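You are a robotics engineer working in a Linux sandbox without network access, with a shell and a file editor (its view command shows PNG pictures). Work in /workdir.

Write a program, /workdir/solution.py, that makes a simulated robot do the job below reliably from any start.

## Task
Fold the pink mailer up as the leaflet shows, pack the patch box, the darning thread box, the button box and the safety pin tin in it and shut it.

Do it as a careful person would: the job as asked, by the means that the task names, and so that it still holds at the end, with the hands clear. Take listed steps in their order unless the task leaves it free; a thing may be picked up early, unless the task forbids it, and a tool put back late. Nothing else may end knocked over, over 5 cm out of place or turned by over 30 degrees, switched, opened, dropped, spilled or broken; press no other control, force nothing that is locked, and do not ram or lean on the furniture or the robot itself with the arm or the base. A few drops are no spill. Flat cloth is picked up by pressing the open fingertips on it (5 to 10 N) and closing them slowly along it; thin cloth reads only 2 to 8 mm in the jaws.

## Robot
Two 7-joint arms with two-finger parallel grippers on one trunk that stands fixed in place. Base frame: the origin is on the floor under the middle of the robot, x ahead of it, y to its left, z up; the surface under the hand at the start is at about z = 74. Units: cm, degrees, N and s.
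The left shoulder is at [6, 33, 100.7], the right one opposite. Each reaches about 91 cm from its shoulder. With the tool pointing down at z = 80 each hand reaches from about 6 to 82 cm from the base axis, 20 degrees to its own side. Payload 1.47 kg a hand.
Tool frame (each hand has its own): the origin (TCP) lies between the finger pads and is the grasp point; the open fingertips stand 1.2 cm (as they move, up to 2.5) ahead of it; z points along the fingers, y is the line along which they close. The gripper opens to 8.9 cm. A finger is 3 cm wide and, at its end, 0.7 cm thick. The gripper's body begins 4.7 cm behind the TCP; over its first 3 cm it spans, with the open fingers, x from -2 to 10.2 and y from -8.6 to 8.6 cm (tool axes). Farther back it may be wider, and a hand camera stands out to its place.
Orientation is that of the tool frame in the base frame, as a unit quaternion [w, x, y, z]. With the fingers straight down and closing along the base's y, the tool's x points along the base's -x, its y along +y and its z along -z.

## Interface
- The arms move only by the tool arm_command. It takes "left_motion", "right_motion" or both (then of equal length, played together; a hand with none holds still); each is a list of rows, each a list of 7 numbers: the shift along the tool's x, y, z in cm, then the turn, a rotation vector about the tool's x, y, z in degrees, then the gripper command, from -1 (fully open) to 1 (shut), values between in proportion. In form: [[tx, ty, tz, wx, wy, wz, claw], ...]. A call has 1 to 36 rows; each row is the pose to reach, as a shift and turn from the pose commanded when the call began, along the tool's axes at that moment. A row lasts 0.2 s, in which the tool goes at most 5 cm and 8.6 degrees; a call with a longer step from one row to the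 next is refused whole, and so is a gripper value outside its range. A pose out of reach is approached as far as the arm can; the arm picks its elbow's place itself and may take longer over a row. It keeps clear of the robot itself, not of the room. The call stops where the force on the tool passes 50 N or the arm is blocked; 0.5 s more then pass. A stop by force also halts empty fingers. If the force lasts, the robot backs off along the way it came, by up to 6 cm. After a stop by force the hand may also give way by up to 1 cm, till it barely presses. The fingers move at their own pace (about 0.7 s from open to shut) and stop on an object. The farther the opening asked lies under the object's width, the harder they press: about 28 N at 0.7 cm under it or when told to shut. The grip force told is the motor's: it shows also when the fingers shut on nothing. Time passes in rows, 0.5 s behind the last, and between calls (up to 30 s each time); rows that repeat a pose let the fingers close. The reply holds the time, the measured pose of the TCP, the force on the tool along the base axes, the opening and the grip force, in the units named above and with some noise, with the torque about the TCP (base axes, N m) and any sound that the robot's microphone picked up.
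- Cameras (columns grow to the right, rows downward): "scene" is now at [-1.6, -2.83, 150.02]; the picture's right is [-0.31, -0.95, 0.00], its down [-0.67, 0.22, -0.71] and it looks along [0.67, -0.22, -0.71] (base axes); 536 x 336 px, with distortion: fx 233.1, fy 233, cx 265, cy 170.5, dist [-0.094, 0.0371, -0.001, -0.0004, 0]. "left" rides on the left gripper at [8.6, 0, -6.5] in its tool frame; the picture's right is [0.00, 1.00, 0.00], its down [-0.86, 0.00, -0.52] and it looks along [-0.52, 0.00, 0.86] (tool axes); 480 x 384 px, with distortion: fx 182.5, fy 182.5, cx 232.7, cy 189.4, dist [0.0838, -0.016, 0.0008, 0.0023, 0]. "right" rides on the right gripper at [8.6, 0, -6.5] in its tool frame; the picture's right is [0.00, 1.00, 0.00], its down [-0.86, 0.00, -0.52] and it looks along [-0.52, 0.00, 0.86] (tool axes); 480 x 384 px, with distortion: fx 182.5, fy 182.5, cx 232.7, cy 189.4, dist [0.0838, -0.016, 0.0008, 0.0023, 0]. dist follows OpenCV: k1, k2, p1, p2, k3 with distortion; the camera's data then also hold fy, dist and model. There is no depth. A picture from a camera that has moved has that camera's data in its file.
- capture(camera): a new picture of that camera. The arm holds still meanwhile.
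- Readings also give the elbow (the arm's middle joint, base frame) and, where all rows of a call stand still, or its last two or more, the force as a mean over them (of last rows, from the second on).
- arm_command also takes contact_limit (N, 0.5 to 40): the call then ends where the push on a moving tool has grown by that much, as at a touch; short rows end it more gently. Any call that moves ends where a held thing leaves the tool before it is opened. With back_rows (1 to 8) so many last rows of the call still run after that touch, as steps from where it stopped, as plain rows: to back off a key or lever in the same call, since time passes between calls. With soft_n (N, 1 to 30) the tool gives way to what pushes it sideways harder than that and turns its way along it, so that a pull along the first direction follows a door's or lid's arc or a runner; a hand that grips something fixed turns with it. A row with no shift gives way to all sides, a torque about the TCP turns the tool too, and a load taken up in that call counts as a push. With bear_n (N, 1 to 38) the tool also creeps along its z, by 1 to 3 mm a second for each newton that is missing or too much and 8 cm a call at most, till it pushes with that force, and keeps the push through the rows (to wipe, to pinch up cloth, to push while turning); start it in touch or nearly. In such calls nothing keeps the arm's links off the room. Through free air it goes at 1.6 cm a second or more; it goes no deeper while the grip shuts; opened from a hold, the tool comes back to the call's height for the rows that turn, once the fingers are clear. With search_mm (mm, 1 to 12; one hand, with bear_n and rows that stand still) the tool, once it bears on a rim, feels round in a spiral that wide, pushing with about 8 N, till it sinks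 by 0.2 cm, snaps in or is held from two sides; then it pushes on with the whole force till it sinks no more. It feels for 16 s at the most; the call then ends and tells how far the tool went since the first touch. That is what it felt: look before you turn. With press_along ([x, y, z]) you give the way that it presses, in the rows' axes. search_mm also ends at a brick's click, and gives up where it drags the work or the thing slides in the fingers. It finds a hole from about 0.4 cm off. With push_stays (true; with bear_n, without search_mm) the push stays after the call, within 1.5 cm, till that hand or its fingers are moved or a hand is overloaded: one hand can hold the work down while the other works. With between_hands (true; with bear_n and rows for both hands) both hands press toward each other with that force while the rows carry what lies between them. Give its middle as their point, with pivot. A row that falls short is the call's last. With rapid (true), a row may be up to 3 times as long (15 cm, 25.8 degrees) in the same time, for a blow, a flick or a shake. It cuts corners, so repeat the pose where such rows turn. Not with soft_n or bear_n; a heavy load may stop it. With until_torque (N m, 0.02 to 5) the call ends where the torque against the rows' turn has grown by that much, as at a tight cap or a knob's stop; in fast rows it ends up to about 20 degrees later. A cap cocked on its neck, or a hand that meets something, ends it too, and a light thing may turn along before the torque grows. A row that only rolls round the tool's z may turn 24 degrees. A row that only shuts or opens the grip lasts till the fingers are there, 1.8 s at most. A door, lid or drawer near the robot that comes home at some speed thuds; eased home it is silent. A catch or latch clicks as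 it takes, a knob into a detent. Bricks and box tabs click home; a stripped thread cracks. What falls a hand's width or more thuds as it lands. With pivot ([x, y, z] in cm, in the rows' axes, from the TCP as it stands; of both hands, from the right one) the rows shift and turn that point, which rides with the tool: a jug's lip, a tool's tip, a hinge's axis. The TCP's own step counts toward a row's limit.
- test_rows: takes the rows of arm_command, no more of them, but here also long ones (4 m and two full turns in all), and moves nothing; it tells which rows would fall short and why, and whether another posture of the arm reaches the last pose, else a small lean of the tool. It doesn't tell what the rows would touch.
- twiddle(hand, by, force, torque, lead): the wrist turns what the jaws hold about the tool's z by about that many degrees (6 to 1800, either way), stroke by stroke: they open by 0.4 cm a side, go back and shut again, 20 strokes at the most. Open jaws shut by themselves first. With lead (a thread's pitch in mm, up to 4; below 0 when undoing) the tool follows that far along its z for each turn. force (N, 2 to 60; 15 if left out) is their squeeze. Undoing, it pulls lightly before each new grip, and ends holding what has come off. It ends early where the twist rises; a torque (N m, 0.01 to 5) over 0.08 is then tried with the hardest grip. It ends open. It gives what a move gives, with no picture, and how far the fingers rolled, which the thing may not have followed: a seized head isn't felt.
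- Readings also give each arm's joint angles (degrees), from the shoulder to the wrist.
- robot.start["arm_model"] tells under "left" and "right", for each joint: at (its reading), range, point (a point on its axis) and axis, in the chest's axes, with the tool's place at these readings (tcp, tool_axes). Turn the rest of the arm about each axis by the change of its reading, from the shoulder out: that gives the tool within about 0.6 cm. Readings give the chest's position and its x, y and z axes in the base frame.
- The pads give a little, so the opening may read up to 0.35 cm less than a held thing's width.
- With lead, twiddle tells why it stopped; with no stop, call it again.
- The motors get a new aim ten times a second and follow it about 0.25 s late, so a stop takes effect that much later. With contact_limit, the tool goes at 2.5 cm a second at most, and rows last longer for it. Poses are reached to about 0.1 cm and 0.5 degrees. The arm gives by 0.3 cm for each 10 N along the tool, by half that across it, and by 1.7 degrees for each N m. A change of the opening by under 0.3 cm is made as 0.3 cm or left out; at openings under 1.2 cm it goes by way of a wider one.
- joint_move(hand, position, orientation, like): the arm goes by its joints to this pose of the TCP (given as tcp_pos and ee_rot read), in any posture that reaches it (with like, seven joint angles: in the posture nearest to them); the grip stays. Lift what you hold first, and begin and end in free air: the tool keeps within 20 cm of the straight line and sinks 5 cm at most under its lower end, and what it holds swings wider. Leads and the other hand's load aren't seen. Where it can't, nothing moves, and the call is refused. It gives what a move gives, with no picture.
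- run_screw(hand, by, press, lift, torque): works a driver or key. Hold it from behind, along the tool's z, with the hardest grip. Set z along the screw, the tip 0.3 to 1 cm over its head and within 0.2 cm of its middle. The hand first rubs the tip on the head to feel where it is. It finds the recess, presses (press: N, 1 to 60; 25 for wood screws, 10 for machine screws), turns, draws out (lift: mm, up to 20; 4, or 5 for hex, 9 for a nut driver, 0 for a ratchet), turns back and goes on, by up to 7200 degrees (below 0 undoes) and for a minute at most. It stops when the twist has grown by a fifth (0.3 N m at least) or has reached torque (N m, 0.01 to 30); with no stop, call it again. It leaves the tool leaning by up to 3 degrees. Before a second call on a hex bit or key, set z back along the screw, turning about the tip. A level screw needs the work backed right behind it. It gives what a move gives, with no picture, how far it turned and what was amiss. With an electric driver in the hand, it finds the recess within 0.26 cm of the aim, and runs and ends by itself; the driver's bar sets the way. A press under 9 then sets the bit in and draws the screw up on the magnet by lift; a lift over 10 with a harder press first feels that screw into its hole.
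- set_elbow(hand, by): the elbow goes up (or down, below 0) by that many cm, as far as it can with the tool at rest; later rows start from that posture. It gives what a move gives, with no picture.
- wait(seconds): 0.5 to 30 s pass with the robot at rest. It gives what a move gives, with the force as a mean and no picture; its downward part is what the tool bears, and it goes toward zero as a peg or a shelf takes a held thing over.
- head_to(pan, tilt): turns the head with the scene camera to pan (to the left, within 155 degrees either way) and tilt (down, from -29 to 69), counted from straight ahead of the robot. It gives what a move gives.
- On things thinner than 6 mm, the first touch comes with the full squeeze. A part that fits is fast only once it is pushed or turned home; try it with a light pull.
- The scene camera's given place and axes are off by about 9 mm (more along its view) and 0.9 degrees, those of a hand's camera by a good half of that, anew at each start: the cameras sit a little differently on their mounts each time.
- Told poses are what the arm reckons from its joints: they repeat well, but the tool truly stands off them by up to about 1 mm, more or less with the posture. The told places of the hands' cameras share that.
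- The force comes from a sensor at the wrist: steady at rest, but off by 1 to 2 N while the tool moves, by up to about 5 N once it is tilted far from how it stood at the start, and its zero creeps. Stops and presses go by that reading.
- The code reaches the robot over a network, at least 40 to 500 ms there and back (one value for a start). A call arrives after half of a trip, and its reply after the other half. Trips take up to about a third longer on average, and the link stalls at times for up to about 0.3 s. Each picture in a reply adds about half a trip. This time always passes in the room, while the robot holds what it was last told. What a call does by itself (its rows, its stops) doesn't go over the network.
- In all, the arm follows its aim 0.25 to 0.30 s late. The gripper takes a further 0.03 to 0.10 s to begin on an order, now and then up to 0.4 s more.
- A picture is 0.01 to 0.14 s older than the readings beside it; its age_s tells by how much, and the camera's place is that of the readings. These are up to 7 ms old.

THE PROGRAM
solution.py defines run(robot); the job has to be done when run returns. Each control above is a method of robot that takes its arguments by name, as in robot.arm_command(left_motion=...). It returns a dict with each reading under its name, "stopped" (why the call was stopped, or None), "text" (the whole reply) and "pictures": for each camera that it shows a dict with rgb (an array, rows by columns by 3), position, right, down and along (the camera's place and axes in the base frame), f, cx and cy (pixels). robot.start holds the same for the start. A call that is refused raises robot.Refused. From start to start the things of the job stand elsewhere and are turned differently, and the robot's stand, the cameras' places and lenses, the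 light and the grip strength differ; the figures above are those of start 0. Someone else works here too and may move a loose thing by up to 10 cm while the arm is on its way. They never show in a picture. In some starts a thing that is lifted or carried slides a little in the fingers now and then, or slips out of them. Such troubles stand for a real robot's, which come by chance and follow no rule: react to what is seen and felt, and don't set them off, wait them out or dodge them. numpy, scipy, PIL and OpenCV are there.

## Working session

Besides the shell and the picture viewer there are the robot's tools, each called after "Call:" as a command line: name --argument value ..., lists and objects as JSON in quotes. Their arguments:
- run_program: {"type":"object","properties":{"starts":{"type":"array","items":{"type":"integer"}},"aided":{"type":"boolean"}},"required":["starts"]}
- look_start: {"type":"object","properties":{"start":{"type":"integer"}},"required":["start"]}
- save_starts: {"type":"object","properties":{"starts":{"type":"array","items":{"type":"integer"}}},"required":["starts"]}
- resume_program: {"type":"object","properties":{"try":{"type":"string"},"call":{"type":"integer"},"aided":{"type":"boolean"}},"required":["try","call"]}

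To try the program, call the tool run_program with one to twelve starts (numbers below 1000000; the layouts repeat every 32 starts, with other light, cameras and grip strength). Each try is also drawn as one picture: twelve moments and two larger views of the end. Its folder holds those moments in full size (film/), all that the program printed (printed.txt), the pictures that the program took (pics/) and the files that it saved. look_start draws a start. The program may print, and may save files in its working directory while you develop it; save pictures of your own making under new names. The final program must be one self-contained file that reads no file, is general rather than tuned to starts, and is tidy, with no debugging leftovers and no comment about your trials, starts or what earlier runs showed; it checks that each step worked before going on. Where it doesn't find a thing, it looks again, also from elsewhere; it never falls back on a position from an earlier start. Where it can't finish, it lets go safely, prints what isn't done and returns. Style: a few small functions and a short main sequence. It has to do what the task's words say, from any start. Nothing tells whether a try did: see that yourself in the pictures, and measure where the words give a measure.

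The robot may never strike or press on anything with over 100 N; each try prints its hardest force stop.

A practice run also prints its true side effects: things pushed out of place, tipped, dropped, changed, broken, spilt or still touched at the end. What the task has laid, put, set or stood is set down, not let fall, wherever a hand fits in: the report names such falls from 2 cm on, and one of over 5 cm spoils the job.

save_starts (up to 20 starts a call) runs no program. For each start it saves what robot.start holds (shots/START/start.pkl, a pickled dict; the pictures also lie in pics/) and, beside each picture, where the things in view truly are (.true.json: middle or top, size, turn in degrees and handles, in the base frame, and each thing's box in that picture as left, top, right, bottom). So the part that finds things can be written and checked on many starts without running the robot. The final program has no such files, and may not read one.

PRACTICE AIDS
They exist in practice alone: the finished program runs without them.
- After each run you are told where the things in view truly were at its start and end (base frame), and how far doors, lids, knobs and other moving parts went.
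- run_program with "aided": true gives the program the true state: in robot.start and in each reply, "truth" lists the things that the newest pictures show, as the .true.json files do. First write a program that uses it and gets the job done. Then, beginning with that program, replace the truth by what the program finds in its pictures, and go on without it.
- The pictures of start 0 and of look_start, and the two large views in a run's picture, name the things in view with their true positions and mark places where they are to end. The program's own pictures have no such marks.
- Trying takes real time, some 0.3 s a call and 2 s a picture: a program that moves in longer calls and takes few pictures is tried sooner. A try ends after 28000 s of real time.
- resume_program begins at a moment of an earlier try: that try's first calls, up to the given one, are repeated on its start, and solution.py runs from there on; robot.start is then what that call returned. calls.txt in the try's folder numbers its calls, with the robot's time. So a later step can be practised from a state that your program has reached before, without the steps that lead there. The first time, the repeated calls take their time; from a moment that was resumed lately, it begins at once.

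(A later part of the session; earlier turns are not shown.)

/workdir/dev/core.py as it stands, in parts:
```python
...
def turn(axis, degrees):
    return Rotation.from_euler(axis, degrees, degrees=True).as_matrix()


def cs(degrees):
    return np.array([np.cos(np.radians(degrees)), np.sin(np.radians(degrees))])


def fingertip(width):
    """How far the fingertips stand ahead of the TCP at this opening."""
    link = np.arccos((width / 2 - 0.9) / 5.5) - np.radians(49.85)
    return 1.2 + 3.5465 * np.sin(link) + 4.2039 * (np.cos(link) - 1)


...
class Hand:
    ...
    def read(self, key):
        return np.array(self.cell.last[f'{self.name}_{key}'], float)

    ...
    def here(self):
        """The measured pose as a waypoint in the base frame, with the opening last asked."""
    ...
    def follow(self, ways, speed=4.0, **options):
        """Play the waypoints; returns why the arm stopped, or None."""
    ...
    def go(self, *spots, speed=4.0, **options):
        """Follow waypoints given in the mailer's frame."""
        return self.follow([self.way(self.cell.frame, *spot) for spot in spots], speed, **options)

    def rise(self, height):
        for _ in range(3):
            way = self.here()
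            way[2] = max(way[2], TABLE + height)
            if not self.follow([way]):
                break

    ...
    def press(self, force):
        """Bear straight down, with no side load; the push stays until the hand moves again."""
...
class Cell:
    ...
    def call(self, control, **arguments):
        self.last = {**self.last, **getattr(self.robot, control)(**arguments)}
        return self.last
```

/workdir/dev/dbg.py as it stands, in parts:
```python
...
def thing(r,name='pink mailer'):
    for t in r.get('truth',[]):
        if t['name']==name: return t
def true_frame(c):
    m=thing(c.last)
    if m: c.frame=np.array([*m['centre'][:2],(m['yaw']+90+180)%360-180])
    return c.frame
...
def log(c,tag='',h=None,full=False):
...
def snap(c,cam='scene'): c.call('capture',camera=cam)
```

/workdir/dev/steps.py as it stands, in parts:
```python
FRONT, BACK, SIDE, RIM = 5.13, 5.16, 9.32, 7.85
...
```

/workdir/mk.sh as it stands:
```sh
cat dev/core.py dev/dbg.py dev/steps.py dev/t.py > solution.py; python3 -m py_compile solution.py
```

Call:
run_program --starts '[19]' --aided true

```text
start 19: the program ran to its end; ended at 352 s after 135 calls; force stops 0; side effects: none; picture: runs/044_start19/film.png
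truly, at the start (base frame, cm): pink mailer middle [46.8, 5.0, 74.1], turned -90.0 degrees; patch box middle [56.3, 35.4, 74.8], turned 68.0 degrees; pink mailer inside top [47.2, 5.0, 74.3], turned -90.0 degrees; darning thread box middle [42.7, -28.8, 74.8], turned -16.0 degrees; button box middle [43.5, 37.6, 74.8], turned 9.0 degrees; safety pin tin middle [53.8, -26.7, 74.8], turned 160.0 degrees; pink mailer right wall top middle [46.8, -12.4, 74.1], turned to 0.0 degrees (shut 90.0, open 0.0); pink mailer right outer wall middle [46.8, -8.2, 74.1], turned to -0.0 degrees (shut 90.0, open 0.0); pink mailer right inner wall middle [46.8, -16.5, 74.1], turned to 0.0 degrees (shut 90.0, open 0.0); pink mailer right front ear middle [37.9, -6.3, 74.1], turned to -0.0 degrees (shut 90.0, open 0.0); pink mailer right back ear middle [55.7, -6.3, 74.1], turned to 0.0 degrees (shut 90.0, open 0.0); pink mailer front wall middle [37.8, 5.0, 74.1], turned to -0.0 degrees (shut 90.0, open 0.0); pink mailer left inner wall middle [46.8, 26.5, 74.1], turned to 0.0 degrees (shut 90.0, open 0.0); pink mailer left wall top middle [46.8, 22.4, 74.1], turned to 0.0 degrees (shut 90.0, open 0.0); pink mailer left front ear middle [37.9, 16.3, 74.1], turned to -0.0 degrees (shut 90.0, open 0.0); pink mailer back wall middle [55.8, 5.0, 74.1], turned to -0.0 degrees (shut 90.0, open 0.0)
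truly, at the end (base frame, cm): pink mailer middle [47.4, 4.5, 74.1], turned -93.0 degrees; patch box middle [56.3, 35.4, 74.8], turned 68.0 degrees; pink mailer inside top [47.8, 4.5, 74.3], turned -93.0 degrees; darning thread box middle [42.7, -28.8, 74.8], turned -16.0 degrees; button box middle [43.5, 37.6, 74.8], turned 9.0 degrees; safety pin tin middle [53.8, -26.7, 74.8], turned 160.0 degrees; pink mailer left lid wing middle [53.1, 15.3, 86.7], turned to 0.2 degrees (shut 90.0, open 0.0); pink mailer left wall top middle [47.8, 13.5, 81.8], turned to 90.7 degrees (shut 90.0, open 0.0); pink mailer tuck flap middle [52.6, 4.3, 95.3], turned to 1.0 degrees (shut 90.0, open 0.0); pink mailer right wall top middle [47.0, -4.5, 81.9], turned to 86.7 degrees (shut 90.0, open 0.0); pink mailer lid middle [52.6, 4.3, 86.8], turned to 0.8 degrees (shut 90.0, open 0.0); pink mailer right lid wing middle [52.2, -6.8, 86.7], turned to 0.1 degrees (shut 90.0, open 0.0); pink mailer left inner wall middle [47.8, 13.1, 78.1], turned to 88.8 degrees (shut 90.0, open 0.0); pink mailer left outer wall middle [47.8, 13.8, 78.0], turned to 89.6 degrees (shut 90.0, open 0.0); pink mailer right front ear middle [44.1, -4.4, 77.9], turned to 89.5 degrees (shut 90.0, open 0.0); pink mailer left front ear middle [44.9, 13.6, 77.9], turned to 89.5 degrees (shut 90.0, open 0.0)
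truly, parts that move: pink mailer right wall top turns from 90 (shut) to 0 (open) degrees: 0 at the start, -0.9 to 97.5 on the way, 86.7 at the end; pink mailer right outer wall turns from 90 (shut) to 0 (open) degrees: -0 at the start, -0 to 90.3 on the way, 89.6 at the end; pink mailer right inner wall turns from 90 (shut) to 0 (open) degrees: 0 at the start, 0 to 110.6 on the way, 92.7 at the end; pink mailer right front ear turns from 90 (shut) to 0 (open) degrees: -0 at the start, -24.5 to 147 on the way, 89.5 at the end; pink mailer right back ear turns from 90 (shut) to 0 (open) degrees: 0 at the start, -54.6 to 147.1 on the way, 89.5 at the end; pink mailer front wall turns from 90 (shut) to 0 (open) degrees: -0 at the start, -0 to 147.1 on the way, 89.3 at the end; pink mailer left inner wall turns from 90 (shut) to 0 (open) degrees: 0 at the start, 0 to 109.7 on the way, 88.8 at the end; pink mailer left wall top turns from 90 (shut) to 0 (open) degrees: 0 at the start, 0 to 97.9 on the way, 90.7 at the end
3,palm-RiW0.3
up    #104 R[-0.4 -9.2  3.3] F[0.5 1.1 0. ] LbE=84 LfE=88 RWt=88 RbE=90 RfE=90 RiW=91 RoW=90 fW=90 dM[0.1 0.3 0. ] tilt0 tip-RiW0.3,finger-RiW0.3
pinch #114 R[-5.1 -4.3  5.1] F[0.1 0.6 7. ] w0.27 RWt=87 RiW=93 dM[0.2 0.  0. ] tilt0 tip-fW0.0,finger-fW0.0
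tilt  #115 R[-5.1 -5.4  5.9] F[1.8 2.6 5.1] w0.27  dM[ 0.1 -0.3  0. ] tilt11 tip-fW0.0,finger-fW0.0,finger-RfE0.0,finger-RoW0.0,finger-RiW0.0
under #117 L[-1.  21.6  5.5] F[ 0.4  0.3 -0.2] LWt=5 LiW=4 LoW=8 dM[ 0.2 -0.4  0. ] tilt11 
level #120 R[-5.1 -4.5  5.1] F[0.5 1.4 7.2] w0.27 LWt=8 LiW=8 LoW=25 dM[ 0.2 -0.2  0. ] tilt1 tip-fW0.0,finger-fW0.0
side  #121 L[-1.  10.9 13.4] F[0.6 0.2 0.2] LWt=6 LiW=5 LoW=84 RWt=87 RbE=90 RfE=90 RiW=93 RoW=90 fW=90 dM[ 0.2 -0.3  0. ] tilt1 tip-LiW0.0,finger-LiW0.0
  HANDS 1.8 at call 122
roll  #122 L[-1.   6.6 12.1] F[0.5 0.1 1.7] LWt=34 LiW=14 dM[ 0.2 -0.3  0. ] tilt0 tip-LiW0.0,finger-LiW0.0
  HANDS 1.0 at call 123
roll  #123 L[-1.   6.7  8.2] F[ 0.8 -0.7  1.6] LWt=84 LbE=89 LiW=11 LoW=88 dM[ 0.2 -0.3  0. ] tilt0 tip-LoW0.2,tip-LiW0.1
down  #124 L[-0.3  7.2  3.7] F[-0.1 -1.1  0.7] LWt=98 LiW=38 dM[ 0.2 -0.3  0. ] tilt0 tip-LiW0.1
shut  #125 L[-0.3  8.3  3.6] F[-0.2 -6.1 -0.1] LiW=65 dM[ 0.2 -0.2  0. ] tilt0 tip-LfE0.2,tip-LbE0.2,tip-LoW0.0,tip-LiW0.1,finger-LfE0.2,finger-LbE0.2,finger-LoW0.0,finger-LiW0.4
7.3
shut  #126 L[-0.3  8.7  3.8] F[-0.  -7.3 -0.8] LWt=84 LiW=84 dM[0.2 0.1 0. ] tilt0 tip-LfE0.4,tip-LbE0.4,tip-LoW0.1,tip-LiW0.0,finger-LfE0.4,finger-LoW0.1,finger-LiW0.1
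11.0
shut  #127 L[-0.2  9.1  3.9] F[-0.5 -4.8  3.2] w0.97 LWt=70 LiW=110 LoW=90 dM[0.2 0.  0. ] tilt0 tip-LfE0.3,tip-LbE0.3,tip-LoW0.1,tip-LiW0.0,finger-LfE0.3,finger-LbE0.3,finger-LoW0.1,finger-LiW0.0
17.5
open  #128 L[-0.2  9.3  3.7] F[ 0.6 -0.4  0.2] LWt=78 LbE=90 LfE=90 LiW=101 LoW=90 RWt=87 RfE=90 RiW=93 RoW=90 fW=89 dM[ 0.2 -0.1  0. ] tilt0 tip-LiW0.2,finger-LiW0.2
deep  #129 L[-0.4  9.   2.1] F[ 0.4 -0.3  0.3]  dM[ 0.2 -0.2  0. ] tilt0 tip-LiW0.4
  !130 heard: click
seat  #130 L[-0.4  8.9  1.4] F[-3.9 -0.1 11.3] LWt=91 LbE=90 LfE=90 LiW=89 LoW=90 RWt=87 RfE=90 RiW=93 RoW=90 fW=89 dM[ 0.2 -0.2  0. ] tilt0 tip-LoW0.4,finger-LoW0.4,knuckle-LoW0.4,palm-LoW0.4,palm-LiW0.3
up    #131 L[-0.3  9.1  3.4] F[ 0.3 -0.6  0. ] LWt=91 LbE=90 LfE=90 LiW=89 LoW=90 RWt=87 RfE=90 RiW=93 RoW=90 fW=89 dM[ 0.2 -0.2  0. ] tilt0 tip-LiW0.3,finger-LiW0.4
end   #134 L[-0.4  9.1 15.9] F[ 0.1 -0.5  0.3] R[-5.3 -4.8 16. ] F[ 0.5  0.2 -0.7] LWt=91 LfE=90 LiW=89 LoW=90 RWt=87 RfE=90 dM[ 0.1 -0.3  0. ] tilt0
```

```bash
cd /workdir; sed -n 3,48p runs/044_start19/printed.txt
```

```text
lift  #9 L[-3.5  3.1 12.3] F[-7.9  1.6  5.4] LoW=3 RoW=4 bW=37 fW=11 dM[1.2 0.1 0. ] tilt37 
pin   #17 R[ 0.1 -2.8  1.1] F[ 1.1  2.  29.2] LoW=0 RoW=1 bW=12 fW=23 dM[ 0.4 -0.1 -2. ] tilt0 tip-base0.0
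fw    #18 L[-6.8  3.   6.4] F[-2.7 -0.5  0. ] fW=76 dM[ 0.4 -0.1 -2. ] tilt0 tip-fW0.0,finger-fW0.1
bw    #20 L[13.9  5.  19.3] F[1.1 0.9 0. ] T=3 bW=67 fW=36 l=9 dM[ 0.4 -0.1 -2. ] tilt0 
bw    #21 L[25.2  5.1  6.5] F[ 0.1 -0.4 -0.1] bW=28 l=1 dM[ 0.4 -0.1 -2. ] tilt0 finger-T0.0,knuckle-T0.1
pin   #27 R[  0.1 -19.8   0.9] F[-2.1  1.1 29.9]  tip-RiW0.0
bw    #28 L[-8.4  5.1 16.2] F[0.4 0.6 0.9] l=6 
bw    #29 L[1.2 5.  5.6] F[-2.5  0.4  6.8] LbE=-2 RbE=-2 bW=136 l=2 tip-bW0.0,tip-l0.0
press #31 L[1.  4.9 4. ] F[ 2.2  0.6 19.4] LbE=-23 RbE=-23 bW=147 tip-bW0.0
press #32 L[1.  4.9 3.7] F[ 1.3  1.  19.6] LbE=-29 RbE=-29 bW=149 tip-bW0.0
press #33 L[1.  4.9 3.5] F[ 0.8  1.1 20.3] LbE=-34 RbE=-34 tip-bW0.0
press #34 L[0.9 4.9 3.3] F[ 0.1  0.1 21. ] LbE=-43 RbE=-43 bW=153 tip-bW0.0
press #35 L[0.7 4.9 2.9] F[-0.6 -0.5 16.8] LbE=-55 RbE=-55 bW=156 tip-bW0.0
press #36 L[0.6 4.9 2.6] F[-0.5 -0.4 11.1] LbE=-68 bW=160 tip-bW0.0
press #37 L[0.6 4.9 2.6] F[ 1.5 -1.3  6.8] LbE=-70 tip-bW0.0
press #38 L[0.7 4.9 2.7] F[ 3.1 -2.1  3.8] LbE=-67 tip-bW0.0
press #39 L[0.6 4.9 2.9] F[ 2.6 -1.8  2.9] LbE=-65 bW=158 tip-bW0.0
press #40 L[0.6 4.9 3. ] F[ 2.6 -1.7  3.2]  tip-bW0.0
press #41 L[0.6 4.9 2.9] F[ 2.2 -1.9  4.4]  tip-bW0.0
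press #42 L[0.6 4.9 2.9] F[ 2.  -1.8  4.4]  tip-bW0.0
press #43 L[0.6 4.9 2.9] F[ 2.1 -1.7  4.6]  tip-bW0.0
press #44 L[0.6 4.9 2.9] F[ 2.  -1.8  4.6]  tip-bW0.0
rel   #45 L[13.9 19.9 21.7] F[-0.2  0.2  0.1] LbE=-35 RbE=-35 bW=96 
95.8
fw    #47 L[-0.5 -3.   4.4] F[-5.2  1.   4.4] LfE=-4 RfE=-4 fW=139 tip-fW0.0
press #49 L[-0.3 -3.   3.9] F[-0.9 -0.5  9.8] LfE=-14 RfE=-14 fW=143 tip-fW0.0
rel   #52 L[-8.  22.  15.9] F[ 0.3 -0.3  0.2] LfE=-9 RbE=-35 RfE=-9 
pinch #59 R[-5.1 -4.2  5. ] F[0.4 1.5 7.7] w0.27 LfE=-9 RbE=-35 RfE=-9 T=1 bW=93 fW=90 dM[0.2 0.  0. ] tilt0 tip-fW0.0,finger-fW0.0
ear   #61 L[-1.6  6.   1.2] F[1.2 0.2 0.4] LfE=154 dM[ 0.2 -0.1  0. ] tilt0 tip-LfE0.2,conn-LG0.2
rel   #63 L[-1.6 18.   5. ] F[ 0.1 -0.5  0.2] LfE=89 dM[ 0.2 -0.1  0. ] tilt0 
ear   #65 L[1.6 6.  1.1] F[-0.2  0.2  0.3] LbE=146 bW=90 dM[ 0.2 -0.1  0. ] tilt0 tip-base0.4,tip-LbE0.0,finger-LbE0.0,body-LG0.1,conn-LG0.1,wrist-LG0.4
rel   #67 L[ 1.6 18.   5.1] F[ 0.3 -0.4  0.4] LbE=84 bW=88 dM[ 0.2 -0.1  0. ] tilt0 
pinch #77 L[-5.1  4.3  5. ] F[-1.3 -0.1  6.5] w0.27  tip-fW0.0,finger-fW0.0
ear   #80 R[-1.5 -6.1  1.2] F[ 1.6 -1.  -0.3] RfE=147 tip-RfE0.0,finger-RfE0.2
rel   #82 R[ -1.7 -18.1   5. ] F[ 0.6  0.3 -0.2] RfE=84 
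ear   #84 R[ 1.6 -6.1  1.2] F[-0.5 -0.  -0.1] RbE=147 tip-RbE0.0,finger-RbE0.2,body-RG0.1,conn-RG0.2,wrist-RG0.0
rel   #86 R[  1.7 -18.    5. ] F[ 0.7  0.1 -0.4] RbE=85 
tilt  #88 L[-5.1  5.4  5.8] F[ 1.  -1.8  3.7] w0.31 LoW=11 bW=86 dM[-0.   0.3  0. ] tilt11 tip-fW0.0,finger-fW0.0,finger-LfE0.0
under #90 R[ -1.  -21.6   5.5] F[ 0.5 -0.1 -1.1] RWt=5 RiW=4 RoW=8 dM[-0.   0.4  0. ] tilt11 
level #93 L[-5.1  4.5  5. ] F[-0.7 -0.7  8.3] w0.27 LoW=0 RWt=8 RiW=7 RoW=26 dM[0.1 0.3 0. ] tilt0 tip-fW0.0,finger-fW0.0
side  #94 R[ -1.  -10.9  13.4] F[0.  0.  0.4] LbE=84 LfE=88 RWt=6 RfE=89 RiW=5 RoW=84 bW=86 fW=90 dM[0.1 0.3 0. ] tilt0 tip-RiW0.0,finger-RiW0.0
  HANDS 1.8 at call 95
roll  #95 R[-0.9 -6.6 12.1] F[0.1 0.2 1.5] RWt=34 RiW=14 RoW=90 dM[0.1 0.3 0. ] tilt0 tip-RiW0.0,finger-RiW0.3
  HANDS 1.1 at call 96
roll  #96 R[-1.1 -6.6  8.3] F[0.5 0.4 1.1] RWt=81 RbE=89 RiW=10 dM[0.1 0.3 0. ] tilt0 tip-RoW0.2,tip-RiW0.0
down  #97 R[-0.4 -7.1  3.7] F[-0.4  1.   1.1] RWt=98 RiW=39 dM[0.1 0.3 0. ] tilt0 tip-RiW0.1
```

```bash
cd /workdir; sed -n 49,57p runs/044_start19/printed.txt | cut -c1-150; cat >> dev/steps.py <<'E'


CARRY = (-10, 0, 180)
LID = 7.87


def pack(hand, item, level):
    c = hand.cell
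    x, y, yaw, width = item
    frame = np.array([x, y, hand.side * ((hand.side * yaw - 15) % 180 + 15)])
    at = lambda z, w: hand.way(frame, 0, 0, z, *CARRY, w)
    hand.go((-8, 22, 16, *CARRY[:2], 270, 8))
    hand.follow([at(14, width + 2.5), at(5, width + 2.5)])
    hand.follow([at(0.55, width + 2.5)], 1.5)
    hand.follow([at(0.55, w) for w in (width + 1, width, *[width - 1] * 3)]); log(c, 'grip', hand); print(hand.read('width'), hand.read('gripper_force'))
    hold = width - 1
    hand.follow([at(4, hold), at(13, hold)], 2.5); log(c, 'lift', hand)
    hand.go((-6, 20, 13, *CARRY[:2], 225, hold), (-3, 5, 12, *CARRY, hold), (-1, 0, 11, *CARRY, hold), speed=3)
    hand.go((0.6, 0, 10.5, *CARRY, hold), (0.6, 0, level + 1.6, *CARRY, hold), speed=1.5); log(c, 'in', hand)
    hand.go((0.6, 0, level, *CARRY, hold), speed=0.3, contact_limit=3); log(c, 'down', hand)
    way = hand.here()
    way[2] += 0.05
    way[6] = width + 0.9
    way[:3] += hand.pose()[1][:, 2] * (fingertip(way[6]) - fingertip(hold))
    hand.follow([way] * 3); log(c, 'open', hand)
    hand.rise(12)
    hand.go((-4, 4, 14, *CARRY, way[6]), (-8, 22, 16, *CARRY[:2], 270, 8))


def hold_rim(hand):
    pose = (-25, 0, 180, 8)
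    hand.go((-8, 10, 16, *pose), (-FRONT, 1, 11, *pose))
    hand.go((-FRONT, 1, 8.5, *pose), speed=1.5)
    hand.press(20); log(hand.cell, 'rim', hand, True)


def wing_spot(angle):
    x, y = np.array([BACK, 8.22]) + np.interp(angle, [110, 160], [5.3, 3.4]) * cs(90 + angle) + 0.15 * cs(angle)
    front = x + np.interp(angle, [70, 90], [0.65, 0])
    back = BACK + np.interp(angle, [90, 135], [2, 0.15])
    return ((front + back) / 2, y + 0.75, 11.7, 0, 60, 450, back - front)


def fold_wing(hand):
    c = hand.cell
    hand.go((-4, 24, 18, 0, 30, 360, 1), (9, 22, 16, 0, 60, 450, 1), (8.5, 14.3, 11.7, 0, 60, 450, 1))
    for part in (range(0, 50, 10), range(50, 100, 10), range(100, 140, 10), range(140, 161, 5)):
        hand.go(*[wing_spot(a) for a in part], speed=1); log(c, 'wing', hand)
    c.call('wait', seconds=3); print(hand.read('width'))
    hand.go(*[wing_spot(a) for a in range(150, 79, -10)], (3.5, 20, 14, 0, 60, 450, 7), speed=2); log(c, 'rel', hand, True)


def flap_spot(angle, width, y=5.2):
    lid = np.interp(angle, [0, 20], [0, 8])
    x, z = np.array([BACK, LID]) + 9.96 * cs(90 + lid) + 4.3 * cs(90 + lid + angle)
    return (x, y, z, 0, 90, 450 - lid - angle, width)


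def fold_flap(hand):
    c = hand.cell
    hand.go(flap_spot(0, 5, 16), flap_spot(0, 5), speed=3)
    hand.go(*[flap_spot(0, w) for w in (4, 3, 2, 1, 0, 0, 0)]); log(c, 'pinch', hand)
    for part in (range(5, 35, 5), range(35, 91, 5)):
        hand.go(*[flap_spot(a, 0) for a in part]); log(c, 'flap', hand)
    c.call('wait', seconds=3)
    hand.go(*[flap_spot(a, 0) for a in range(80, 49, -10)], *[flap_spot(50, 3)] * 3, flap_spot(50, 3, 16)); log(c, 'rel', hand, True)
    hand.go((-4, 24, 22, 0, 30, 360, 7))


def fork_spot(lid, flap, width=5.8):
    x, z = np.array([BACK, LID]) + 9.96 * cs(90 + lid) + 0.15 / cs(flap / 2)[0] * cs(lid + flap / 2)
    back, front = np.tan(np.radians([lid, 180 - lid - flap]))
    depth = width / (back + front)
    return (x + depth * back - width / 2, 0, z - depth, 0, 0, 270, width)


def shut_lid(hand):
    c = hand.cell
    hand.go((-2, 14, 27, 0, 0, 270, 7), (3.5, 0, 26, 0, 0, 270, 7))
    hand.go((3.2, 0, 18, 0, 0, 270, 7), speed=1.5); log(c, 'top', hand)
    for lid, flap in ((8, 92), (14, 97), (20, 102), (28, 108), (36, 113), (44, 115), (50, 115), (56, 114)):
        hand.go(fork_spot(lid, flap), speed=1); log(c, f'{lid}/{flap}', hand)
    snap(c)
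    hand.go((-2.3, 0, 9.9, 0, 0, 270, 8), speed=1); log(c, 'open', hand)
    hand.go((-3.6, 0, 9.2, 0, 0, 270, 8), (-5, 0, 8.3, 0, 0, 270, 8), speed=1); log(c, 'low', hand)
    hand.press(12); log(c, 'press', hand, True)
    c.call('wait', seconds=15)
    hand.rise(16); log(c, 'rel', hand, True)
E
cat > dev/t.py <<'E'
ITEMS=dict(patch=(56.3,35.4,68,5.2),thread=(42.7,-28.8,-16,5.0),button=(43.5,37.6,9,4.4),tin=(53.8,-26.7,90,4.8))
def items(c):
    Q=turn('z',c.frame[2])
    print([(t['name'][:5],(Q.T@(t['centre']-np.array([*c.frame[:2],74]))).round(1).tolist(),round(t['yaw']-c.frame[2])%180,t['tilt']) for t in c.last['truth'] if 'tilt' in t])
def run(robot):
    c=Cell(robot); L,R=c.left,c.right; true_frame(c); c.opening={'left':2,'right':5}
    R.go((-8, 22, 16, *CARRY[:2], 270, 8))
    for h,n,z in ((L,'patch',.3),(R,'thread',1.9),(L,'button',3.6),(R,'tin',5.2)):
        true_frame(c); pack(h,ITEMS[n],z); items(c)
    true_frame(c); hold_rim(L); fold_wing(R); R.go((-8,24,18,0,20,300,8)); L.rise(14); L.go((-8,24,18,0,20,300,1))
    true_frame(c); hold_rim(R); fold_wing(L); fold_flap(L); R.rise(14); R.go((-8,24,18,0,20,300,8))
    true_frame(c); shut_lid(L); L.go((-8,24,18,0,20,300,1)); c.call('wait',seconds=20); log(c,'end',None,True); snap(c)
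E
sh mk.sh
```

```text
shut  #98 R[-0.3 -8.3  3.7] F[ 0.1  6.4 -0.1] RiW=66 tip-RfE0.2,tip-RbE0.2,tip-RoW0.0,tip-RiW0.0,finger-RfE0.2,finger-RbE0.2,finger-RoW0.0,finger-RiW0
6.0
shut  #99 R[-0.3 -8.5  3.8] F[-0.6  7.9 -0.4] RWt=87 RiW=79 tip-RfE0.3,tip-RbE0.3,tip-RoW0.0,tip-RiW0.0,finger-RfE0.4,finger-RbE0.4,finger-RoW0.0,fing
13.1
shut  #100 R[-0.3 -9.1  3.9] F[-2.3  6.   4.6] w0.94 RWt=69 RiW=111 tip-RfE0.2,tip-RbE0.3,tip-RoW0.1,tip-RiW0.0,finger-RfE0.2,finger-RbE0.3,finger-RoW
24.8
  !101 heard: click
open  #101 R[-0.2 -9.4  3.6] F[-0.3  1.3  0.3] LbE=84 LfE=88 RWt=80 RbE=90 RfE=90 RiW=100 RoW=90 fW=90 tip-RiW0.2,finger-RiW0.2
deep  #102 R[-0.4 -9.1  2.1] F[0.3 0.2 0.3] bW=89 dM[0.1 0.2 0. ] tilt0 tip-RiW0.4,finger-RiW0.4
```

Call:
resume_program --try "044_start19" --call 134 --aided true

```text
start 19: the program ran to its end; ended at 635 s after 102 calls; force stops 0; side effects: none; picture: runs/045_start19/film.png
truly, at the start (base frame, cm): pink mailer middle [46.8, 5.0, 74.1], turned -90.0 degrees; patch box middle [56.3, 35.4, 74.8], turned 68.0 degrees; pink mailer inside top [47.2, 5.0, 74.3], turned -90.0 degrees; darning thread box middle [42.7, -28.8, 74.8], turned -16.0 degrees; button box middle [43.5, 37.6, 74.8], turned 9.0 degrees; safety pin tin middle [53.8, -26.7, 74.8], turned 160.0 degrees; pink mailer right wall top middle [46.8, -12.4, 74.1], turned to 0.0 degrees (shut 90.0, open 0.0); pink mailer right outer wall middle [46.8, -8.2, 74.1], turned to -0.0 degrees (shut 90.0, open 0.0); pink mailer right inner wall middle [46.8, -16.5, 74.1], turned to 0.0 degrees (shut 90.0, open 0.0); pink mailer right front ear middle [37.9, -6.3, 74.1], turned to -0.0 degrees (shut 90.0, open 0.0); pink mailer right back ear middle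 [55.7, -6.3, 74.1], turned to 0.0 degrees (shut 90.0, open 0.0); pink mailer front wall middle [37.8, 5.0, 74.1], turned to -0.0 degrees (shut 90.0, open 0.0); pink mailer left inner wall middle [46.8, 26.5, 74.1], turned to 0.0 degrees (shut 90.0, open 0.0); pink mailer left wall top middle [46.8, 22.4, 74.1], turned to 0.0 degrees (shut 90.0, open 0.0); pink mailer left front ear middle [37.9, 16.3, 74.1], turned to -0.0 degrees (shut 90.0, open 0.0); pink mailer back wall middle [55.8, 5.0, 74.1], turned to -0.0 degrees (shut 90.0, open 0.0)
truly, at the end (base frame, cm): pink mailer middle [44.4, 4.5, 74.1], turned -94.0 degrees; patch box middle [44.8, 4.5, 75.1], turned -4.0 degrees; pink mailer inside top [44.8, 4.5, 74.3], turned -94.0 degrees; button box middle [45.1, 4.5, 78.4], turned 176.0 degrees; safety pin tin middle [55.3, -27.6, 74.8], turned 149.0 degrees; pink mailer right wall top middle [43.8, -4.5, 81.9], turned to 86.0 degrees (shut 90.0, open 0.0); pink mailer left wall top middle [45.0, 13.5, 81.9], turned to 89.4 degrees (shut 90.0, open 0.0); pink mailer right front ear middle [40.9, -4.3, 77.9], turned to 89.5 degrees (shut 90.0, open 0.0); pink mailer right outer wall middle [43.8, -4.8, 78.0], turned to 89.7 degrees (shut 90.0, open 0.0); pink mailer right inner wall middle [43.8, -4.1, 78.1], turned to 93.4 degrees (shut 90.0, open 0.0); pink mailer right lid wing middle [44.1, -3.5, 78.8], turned to 92.7 degrees (shut 90.0, open 0.0); pink mailer left front ear middle [42.1, 13.7, 77.9], turned to 89.5 degrees (shut 90.0, open 0.0); pink mailer left outer wall middle [45.0, 13.9, 78.0], turned to 89.7 degrees (shut 90.0, open 0.0); pink mailer right back ear middle [46.6, -4.6, 77.8], turned to 89.5 degrees (shut 90.0, open 0.0); pink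 mailer left lid wing middle [45.2, 12.6, 78.8], turned to 92.2 degrees (shut 90.0, open 0.0); pink mailer left inner wall middle [44.9, 13.2, 78.1], turned to 90.1 degrees (shut 90.0, open 0.0)
truly, parts that move: pink mailer right wall top turns from 90 (shut) to 0 (open) degrees: 0 at the start, -0.9 to 97.5 on the way, 86 at the end; pink mailer right outer wall turns from 90 (shut) to 0 (open) degrees: -0 at the start, -0 to 90.3 on the way, 89.7 at the end; pink mailer right inner wall turns from 90 (shut) to 0 (open) degrees: 0 at the start, 0 to 110.6 on the way, 93.4 at the end; pink mailer right front ear turns from 90 (shut) to 0 (open) degrees: -0 at the start, -24.5 to 147 on the way, 89.5 at the end; pink mailer right back ear turns from 90 (shut) to 0 (open) degrees: 0 at the start, -54.6 to 147.1 on the way, 89.5 at the end; pink mailer front wall turns from 90 (shut) to 0 (open) degrees: -0 at the start, -0 to 147.1 on the way, 89.3 at the end; pink mailer left inner wall turns from 90 (shut) to 0 (open) degrees: 0 at the start, 0 to 109.7 on the way, 90.1 at the end; pink mailer left wall top turns from 90 (shut) to 0 (open) degrees: 0 at the start, 0 to 97.9 on the way, 89.4 at the end
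7] F[ 0.7 -0.9 -1.1] RlG=128 l=0 tip-l0.1,tip-RG0.0,finger-l0.1,finger-RG0.1
wing  #54 R[ 4.5 -5.8 11.7] F[ 1.1  0.3 -0.9] w1.36 RlG=161 fW=91 tip-l0.0,tip-RG0.0,finger-l0.0,finger-RG0.0
1.33
rel   #56 R[  3.5 -20.   14. ] F[ 0.8  0.7 -0.9] LWt=90 LfE=90 LiW=90 LoW=90 RWt=86 RfE=90 RiW=93 bW=90 fW=91 
rim   #64 R[-5.1 -1.   7.8] F[ 0.8  0.4 17.6] LWt=90 LfE=90 RWt=86 RfE=90 RiW=93 RlG=93 RoW=90 bW=90 fW=90 tip-fW0.0
wing  #66 L[ 4.8 13.2 11.7] F[1.2 1.7 0. ] LlG=34 l=3 tip-LG0.0,finger-LG0.0
wing  #67 L[ 3.5  9.  11.7] F[0.7 0.8 0.8] LlG=92 tip-LG0.1
wing  #68 L[ 3.6  6.2 11.7] F[-0.   0.8  0.4] LlG=128 l=-0 tip-l0.2,tip-LG0.0,finger-l0.2,finger-LG0.3
wing  #69 L[ 4.6  5.9 11.8] F[0.  0.  0.3] w1.40 LlG=160 tip-l0.0,tip-LG0.0,finger-l0.0,finger-LG0.0
1.4
rel   #71 L[ 3.5 20.1 13.9] F[ 0.5 -0.3  0.2] LWt=90 LfE=90 RWt=86 RfE=90 RiW=93 RlG=93 RoW=90 bW=90 fW=91 
pinch #73 L[ 5.3  5.3 22.1] F[0.4 2.1 0.4] w0.27 LlG=92 tip-T0.0,finger-T0.0
flap  #74 L[ 1.   5.2 21.1] F[-0.1  3.3  0.6] w0.31 T=27 l=9 tip-T0.0,finger-T0.0
flap  #75 L[-0.4  5.2 17.2] F[0.1 3.5 2. ] w0.31 T=90 tip-T0.0,finger-T0.0,finger-LG0.2
rel   #77 L[ 0.1 15.9 19.9] F[ 0.4 -0.2  0.7] LWt=90 LfE=90 RWt=86 RfE=90 RiW=93 RlG=93 RoW=90 bW=91 fW=91 l=1 
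top   #83 L[ 3.2  0.  18.1] F[-0.2 -0.1  2. ] T=85 l=4 tip-T0.1
8/92  #84 L[ 1.2 -0.  16.9] F[0.6 0.1 2.4] T=87 l=12 tip-T0.1
14/97 #85 L[ 0.5 -0.  15.8] F[-0.   0.6  3.1] T=93 l=17 tip-T0.0
20/102#86 L[-0.1 -0.  14.5] F[-0.  -1.1  3.3] T=99 l=23 tip-T0.0
28/108#87 L[-0.3  0.  13. ] F[-0.9  0.1  3.1] T=108 l=28 tip-l0.2,tip-T0.0
36/113#88 L[-0.2  0.  12. ] F[0.1 0.5 4.6] T=115 tip-l0.0,tip-T0.0
44/115#89 L[-0.5 -0.  11.3] F[0.7 0.  8. ] l=36 tip-l0.0,tip-T0.0
50/115#90 L[-0.7 -0.1 10.6] F[-0.3  0.3  8.8] l=45 tip-l0.0,tip-T0.0,finger-T0.4
56/114#91 L[-0.9 -0.1 10.2] F[ 0.1 -1.3  8.5] l=53 tip-l0.0,tip-T0.0,finger-T0.2
open  #93 L[-2.3  0.2  9.8] F[ 3.1 -0.1  5.1] T=109 fW=89 l=57 dM[-0.2  0.1  0. ] tilt0 tip-l0.0
low   #94 L[-5.1  0.   8.2] F[2.2 0.3 4. ] T=94 l=86 dM[-2.5 -0.  -1. ] tilt0 tip-l0.0
press #96 L[-4.5  0.   7.5] F[4.2 0.7 9.8] LWt=89 LiW=90 LlG=92 RWt=86 RiW=93 RlG=93 T=88 bW=91 fW=89 l=92 dM[-2.5 -0.  -1. ] tilt0 tip-l0.0
rel   #99 L[-5.   0.2 16.1] F[ 0.3 -0.4  0.1] LWt=89 LiW=90 LlG=92 RWt=86 RiW=93 RlG=93 T=88 bW=91 fW=89 l=92 dM[-3.3 -0.1 -1. ] tilt0 
end   #101 L[-8. 24. 18.] F[0.1 0.  0.2] w1.01 R[ -8.1 -24.   18. ] F[ 0.2  0.2 -0.5] LWt=89 LfE=90 LlG=92 LoW=90 RWt=86 RbE=90 RfE=90 RiW=93 RlG=93 RoW=90 dM[-3.3 -0.1 -1. ] tilt0
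```

```bash
cd /workdir; head -40 runs/045_start19/printed.txt
```

```text
grip  #5 L[ 7.3 31.3  0.6] F[ 0.1 -0.3 -0.2] LbE=90 LiW=89 LoW=90 RWt=87 RbE=90 RfE=90 RiW=93 RoW=90 
5.11 19.9
lift  #6 L[ 7.2 31.4 12.9] F[-0.1 -0.3 -0.2] LWt=91 
in    #8 L[0.6 0.1 1.9] F[ 0.2 -0.4  0.4] LfE=90 bW=89 fW=89 
  !9 stopped in row 7 (left hand): the force on the tool changed by as much as was asked; the commanded pose now lies on the row's line, as far along as the tool got
down  #9 L[0.7 0.  0.5] F[ 0.  -0.4  0.7]  tip-base0.1
open  #10 L[0.6 0.  0.8] F[ 0.1 -0.4  0.4]  tip-base0.3
[('pink ', [0.1, 0.0, 0.1], 90, 0), ('patch', [0.6, 0.0, 1.1], 0, 0), ('darni', [-3.0, -33.5, 0.8], 167, 0), ('butto', [-5.6, 32.9, 0.8], 12, 0), ('safet', [8.0, -30.8, 0.8], 163, 0)]
grip  #16 R[ -3.1 -33.4   0.5] F[-0.   0.6 -0.4]  
4.91 21.8
lift  #17 R[ -3.  -33.4  13.1] F[-0.2  0.7 -0.6]  
in    #19 R[0.6 0.  3.5] F[-0.1  0.6 -0.4]  
  !20 stopped in row 7 (right hand): the force on the tool changed by as much as was asked; the commanded pose now lies on the row's line, as far along as the tool got
down  #20 R[0.6 0.  2.2] F[0.5 0.3 1. ]  
open  #21 R[0.5 0.  2.4] F[0.4 0.4 0.3]  
[('pink ', [0.0, 0.0, 0.1], 90, 0), ('patch', [0.5, 0.0, 1.1], 0, 0), ('darni', [0.6, 0.0, 2.7], 0, 0), ('butto', [-5.7, 32.8, 0.8], 12, 0), ('safet', [7.9, -30.8, 0.8], 163, 0)]
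grip  #27 L[-5.7 32.8  0.5] F[ 0.  -0.3  0.1]  
4.41 23.8
lift  #28 L[-5.8 32.9 13. ] F[ 0.2 -0.3  0. ]  
in    #30 L[0.6 0.  5.2] F[ 0.4 -0.5  0.1]  
  !31 stopped in row 7 (left hand): the force on the tool changed by as much as was asked; the commanded pose now lies on the row's line, as far along as the tool got
down  #31 L[ 0.7 -0.   3.9] F[ 0.4 -0.4  1.3]  
open  #32 L[ 0.6 -0.   4.1] F[ 0.4 -0.4  0.2]  
[('pink ', [0.0, 0.0, 0.1], 90, 0), ('patch', [0.5, 0.0, 1.1], 0, 0), ('darni', [0.6, 0.0, 2.7], 0, 0), ('butto', [0.6, -0.1, 4.4], 0, 0), ('safet', [7.9, -30.8, 0.8], 163, 0)]
grip  #38 R[  7.8 -30.9   0.4] F[0.3 0.9 3.8]  
4.1 0.6
lift  #39 R[  7.9 -30.8  12.9] F[0.1 0.8 0.1]  
in    #41 R[ 0.7 -0.1  6.8] F[0.2 0.4 0.2]  
  !42 stopped in row 7 (right hand): the force on the tool changed by as much as was asked; the commanded pose now lies on the row's line, as far along as the tool got
down  #42 R[0.6 0.  5.4] F[0.2 0.1 1.5]  
open  #43 R[0.5 0.  5.7] F[0.1 0.3 0.1]  
[('pink ', [0.0, 0.0, 0.1], 90, 0), ('patch', [0.5, 0.0, 1.1], 0, 0), ('darni', [0.6, 0.0, 2.7], 0, 0), ('butto', [0.6, -0.1, 4.4], 0, 0), ('safet', [9.5, -31.6, 0.8], 152, 0)]
rim   #49 L[-4.8  1.   7.8] F[ 0.6  1.3 19.9] LWt=90 LfE=90 LiW=89 LoW=90 RWt=87 RfE=90 RiW=93 bW=89 fW=91 tip-fW0.0
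wing  #51 R[  4.8 -13.1  11.8] F[ 2.1 -0.5 -0.8] RlG=35 l=3 tip-RG0.0,finger-RG0.0
wing  #52 R[ 3.5 -9.1 11.6] F[ 1.8 -1.  -0.4] RlG=90 tip-RG0.0
wing  #53 R[ 3.6 -6.2 11.7] F[ 0.7 -0.9 -1.1] RlG=128 l=0 tip-l0.1,tip-RG0.0,finger-l0.1,finger-RG0.1
wing  #54 R[ 4.5 -5.8 11.7] F[ 1.1  0.3 -0.9] w1.36 RlG=161 fW=91 tip-l0.0,tip-RG0.0,finger-l0.0,finger-RG0.0
1.33
rel   #56 R[  3.5 -20.   14. ] F[ 0.8  0.7 -0.9] LWt=90 LfE=90 LiW=90 LoW=90 RWt=86 RfE=90 RiW=93 bW=90 fW=91 
rim   #64 R[-5.1 -1.   7.8] F[ 0.8  0.4 17.6] LWt=90 LfE=90 RWt=86 RfE=90 RiW=93 RlG=93 RoW=90 bW=90 fW=90 tip-fW0.0
```

View /workdir/runs/045_start19/film.png

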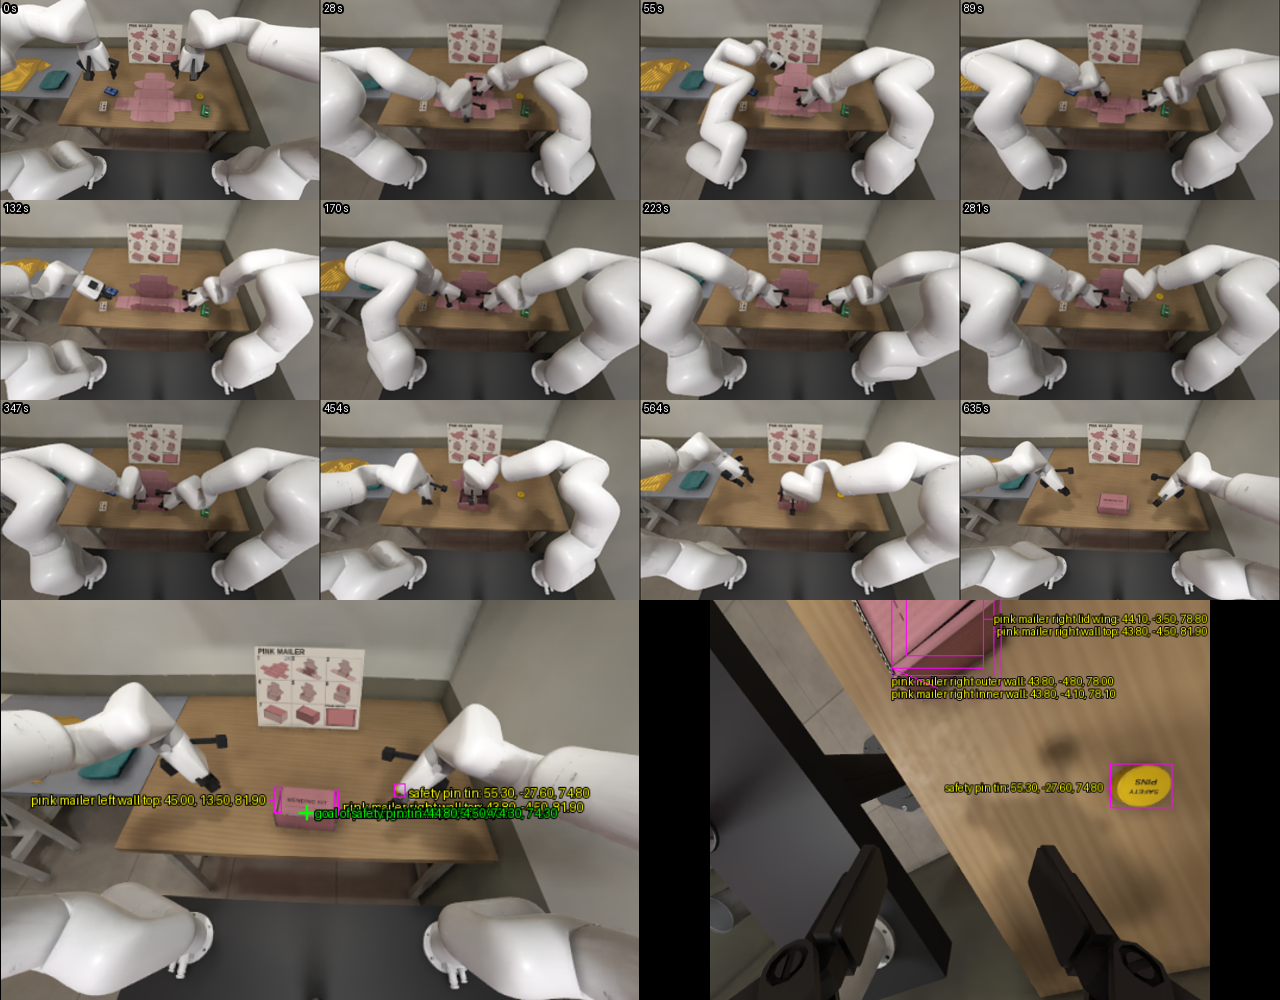

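```bash
cd /workdir; cp dev/t.py dev/t_pack.py; sed -n 165,175p runs/045_start19/calls.txt; cat > dev/t.py <<'E'
def run(robot):
    c=Cell(robot); L,R=c.left,c.right; true_frame(c); c.opening={'left':8,'right':7.3}
    f=np.array([53.8,-26.7,-90]); at=lambda z,w:R.way(f,0,0,z,*CARRY,w)
    def show(tag):
        t=thing(c.last,'safety pin tin'); print(tag,R.here(),R.read('contact_force'),R.read('width'),R.read('gripper_force'),t and (t['centre'],t['yaw'],t['tilt']))
    show('start'); snap(c,'right')
    R.follow([at(.55,7.3)],1.5); show('down'); snap(c,'right')
    for w in (5.8,4.8,3.8,3.8):
        R.follow([at(.55,w)]); show(w)
    snap(c,'right')
E
sh mk.sh
```

```text
165 430.3 s arm_command
166 432.1 s arm_command
167 433.5 s arm_command
168 437.8 s arm_command
169 439.0 s arm_command
170 441.6 s arm_command
171 443.7 s arm_command
172 445.7 s arm_command
173 447.9 s arm_command
174 451.7 s arm_command
175 453.7 s arm_command
```

Call:
resume_program --try "045_start19" --call 170 --aided true

```text
start 19: the program ran to its end; ended at 450 s after 8 calls; force stops 0; side effects: kit pins is still touched; picture: runs/046_start19/film.png
truly, at the start (base frame, cm): pink mailer middle [46.8, 5.0, 74.1], turned -90.0 degrees; patch box middle [56.3, 35.4, 74.8], turned 68.0 degrees; pink mailer inside top [47.2, 5.0, 74.3], turned -90.0 degrees; darning thread box middle [42.7, -28.8, 74.8], turned -16.0 degrees; button box middle [43.5, 37.6, 74.8], turned 9.0 degrees; safety pin tin middle [53.8, -26.7, 74.8], turned 160.0 degrees; pink mailer right wall top middle [46.8, -12.4, 74.1], turned to 0.0 degrees (shut 90.0, open 0.0); pink mailer right outer wall middle [46.8, -8.2, 74.1], turned to -0.0 degrees (shut 90.0, open 0.0);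 pink mailer right inner wall middle [46.8, -16.5, 74.1], turned to 0.0 degrees (shut 90.0, open 0.0); pink mailer right front ear middle [37.9, -6.3, 74.1], turned to -0.0 degrees (shut 90.0, open 0.0); pink mailer right back ear middle [55.7, -6.3, 74.1], turned to 0.0 degrees (shut 90.0, open 0.0); pink mailer front wall middle [37.8, 5.0, 74.1], turned to -0.0 degrees (shut 90.0, open 0.0); pink mailer left inner wall middle [46.8, 26.5, 74.1], turned to 0.0 degrees (shut 90.0, open 0.0); pink mailer left wall top middle [46.8, 22.4, 74.1], turned to 0.0 degrees (shut 90.0, open 0.0); pink mailer left front ear middle [37.9, 16.3, 74.1], turned to -0.0 degrees (shut 90.0, open 0.0); pink mailer back wall middle [55.8, 5.0, 74.1], turned to -0.0 degrees (shut 90.0, open 0.0)
truly, at the end (base frame, cm): pink mailer middle [47.5, 4.5, 74.1], turned -93.0 degrees; patch box middle [48.0, 4.5, 75.1], turned -3.0 degrees; pink mailer inside top [47.9, 4.5, 74.3], turned -93.0 degrees; button box middle [48.1, 4.4, 78.4], turned 177.0 degrees; safety pin tin middle [55.9, -27.6, 75.2], turned 152.0 degrees; pink mailer left lid wing middle [53.3, 15.3, 86.7], turned to 0.2 degrees (shut 90.0, open 0.0); pink mailer left wall top middle [48.0, 13.5, 81.8], turned to 90.7 degrees (shut 90.0, open 0.0); pink mailer left front ear middle [45.1, 13.6, 77.9], turned to 89.5 degrees (shut 90.0, open 0.0); pink mailer left outer wall middle [48.0, 13.8, 78.0], turned to 89.6 degrees (shut 90.0, open 0.0); pink mailer left inner wall middle [48.0, 13.1, 78.1], turned to 88.8 degrees (shut 90.0, open 0.0); pink mailer right lid wing middle [52.2, -6.8, 86.7], turned to 0.1 degrees (shut 90.0, open 0.0); pink mailer right outer wall middle [47.1, -4.8, 78.0], turned to 89.6 degrees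 (shut 90.0, open 0.0); pink mailer right inner wall middle [47.1, -4.1, 78.1], turned to 92.7 degrees (shut 90.0, open 0.0); pink mailer right wall top middle [47.1, -4.5, 81.9], turned to 86.7 degrees (shut 90.0, open 0.0); pink mailer front wall middle [42.4, 4.8, 78.0], turned to 89.4 degrees (shut 90.0, open 0.0); pink mailer tuck flap middle [52.7, 4.2, 95.3], turned to 0.9 degrees (shut 90.0, open 0.0)
truly, parts that move: pink mailer right wall top turns from 90 (shut) to 0 (open) degrees: 0 at the start, 0 to 86.7 on the way, 86.7 at the end; pink mailer right outer wall turns from 90 (shut) to 0 (open) degrees: -0 at the start, -0 to 89.6 on the way, 89.6 at the end; pink mailer right inner wall turns from 90 (shut) to 0 (open) degrees: 0 at the start, 0 to 92.7 on the way, 92.7 at the end; pink mailer right front ear turns from 90 (shut) to 0 (open) degrees: -0 at the start, -0 to 89.5 on the way, 89.5 at the end; pink mailer right back ear turns from 90 (shut) to 0 (open) degrees: 0 at the start, 0 to 0 on the way, 0 at the end; pink mailer front wall turns from 90 (shut) to 0 (open) degrees: -0 at the start, -0 to 89.4 on the way, 89.4 at the end; pink mailer left inner wall turns from 90 (shut) to 0 (open) degrees: 0 at the start, 0 to 88.8 on the way, 88.8 at the end; pink mailer left wall top turns from 90 (shut) to 0 (open) degrees: 0 at the start, 0 to 90.7 on the way, 90.7 at the end
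start [  53.8  -26.7   78.9    0.2    9.8 -269.9    7.3] [-0.3  0.6  0.3] 7.41 0.1 None
down [  54.   -26.7   74.9   -1.     9.9 -269.9    7.3] [1.4 1.6 4.8] 7.53 2.5 ([58.1, -27.5, 75.4], 154.0, 16)
5.8 [  53.7  -26.8   74.5    0.5   10.5 -270.2    5.8] [0.4 0.3 4.5] 6.08 0.8 ([56.8, -27.6, 75.3], 154.0, 14)
4.8 [  53.7  -26.7   74.5    0.3   10.  -270.2    4.8] [-0.5  0.   3.6] 4.99 0.7 ([56.2, -27.6, 75.2], 153.0, 11)
3.8 [  53.8  -26.7   74.5    0.1    9.7 -269.8    3.8] [-0.7  0.4  2.7] 4.06 0.0 ([55.8, -27.6, 75.2], 153.0, 11)
3.8 [  53.8  -26.7   74.5    0.2   10.2 -270.3    3.8] [-0.9  0.4  3. ] 4.06 0.1 ([55.9, -27.6, 75.2], 152.0, 9)
```

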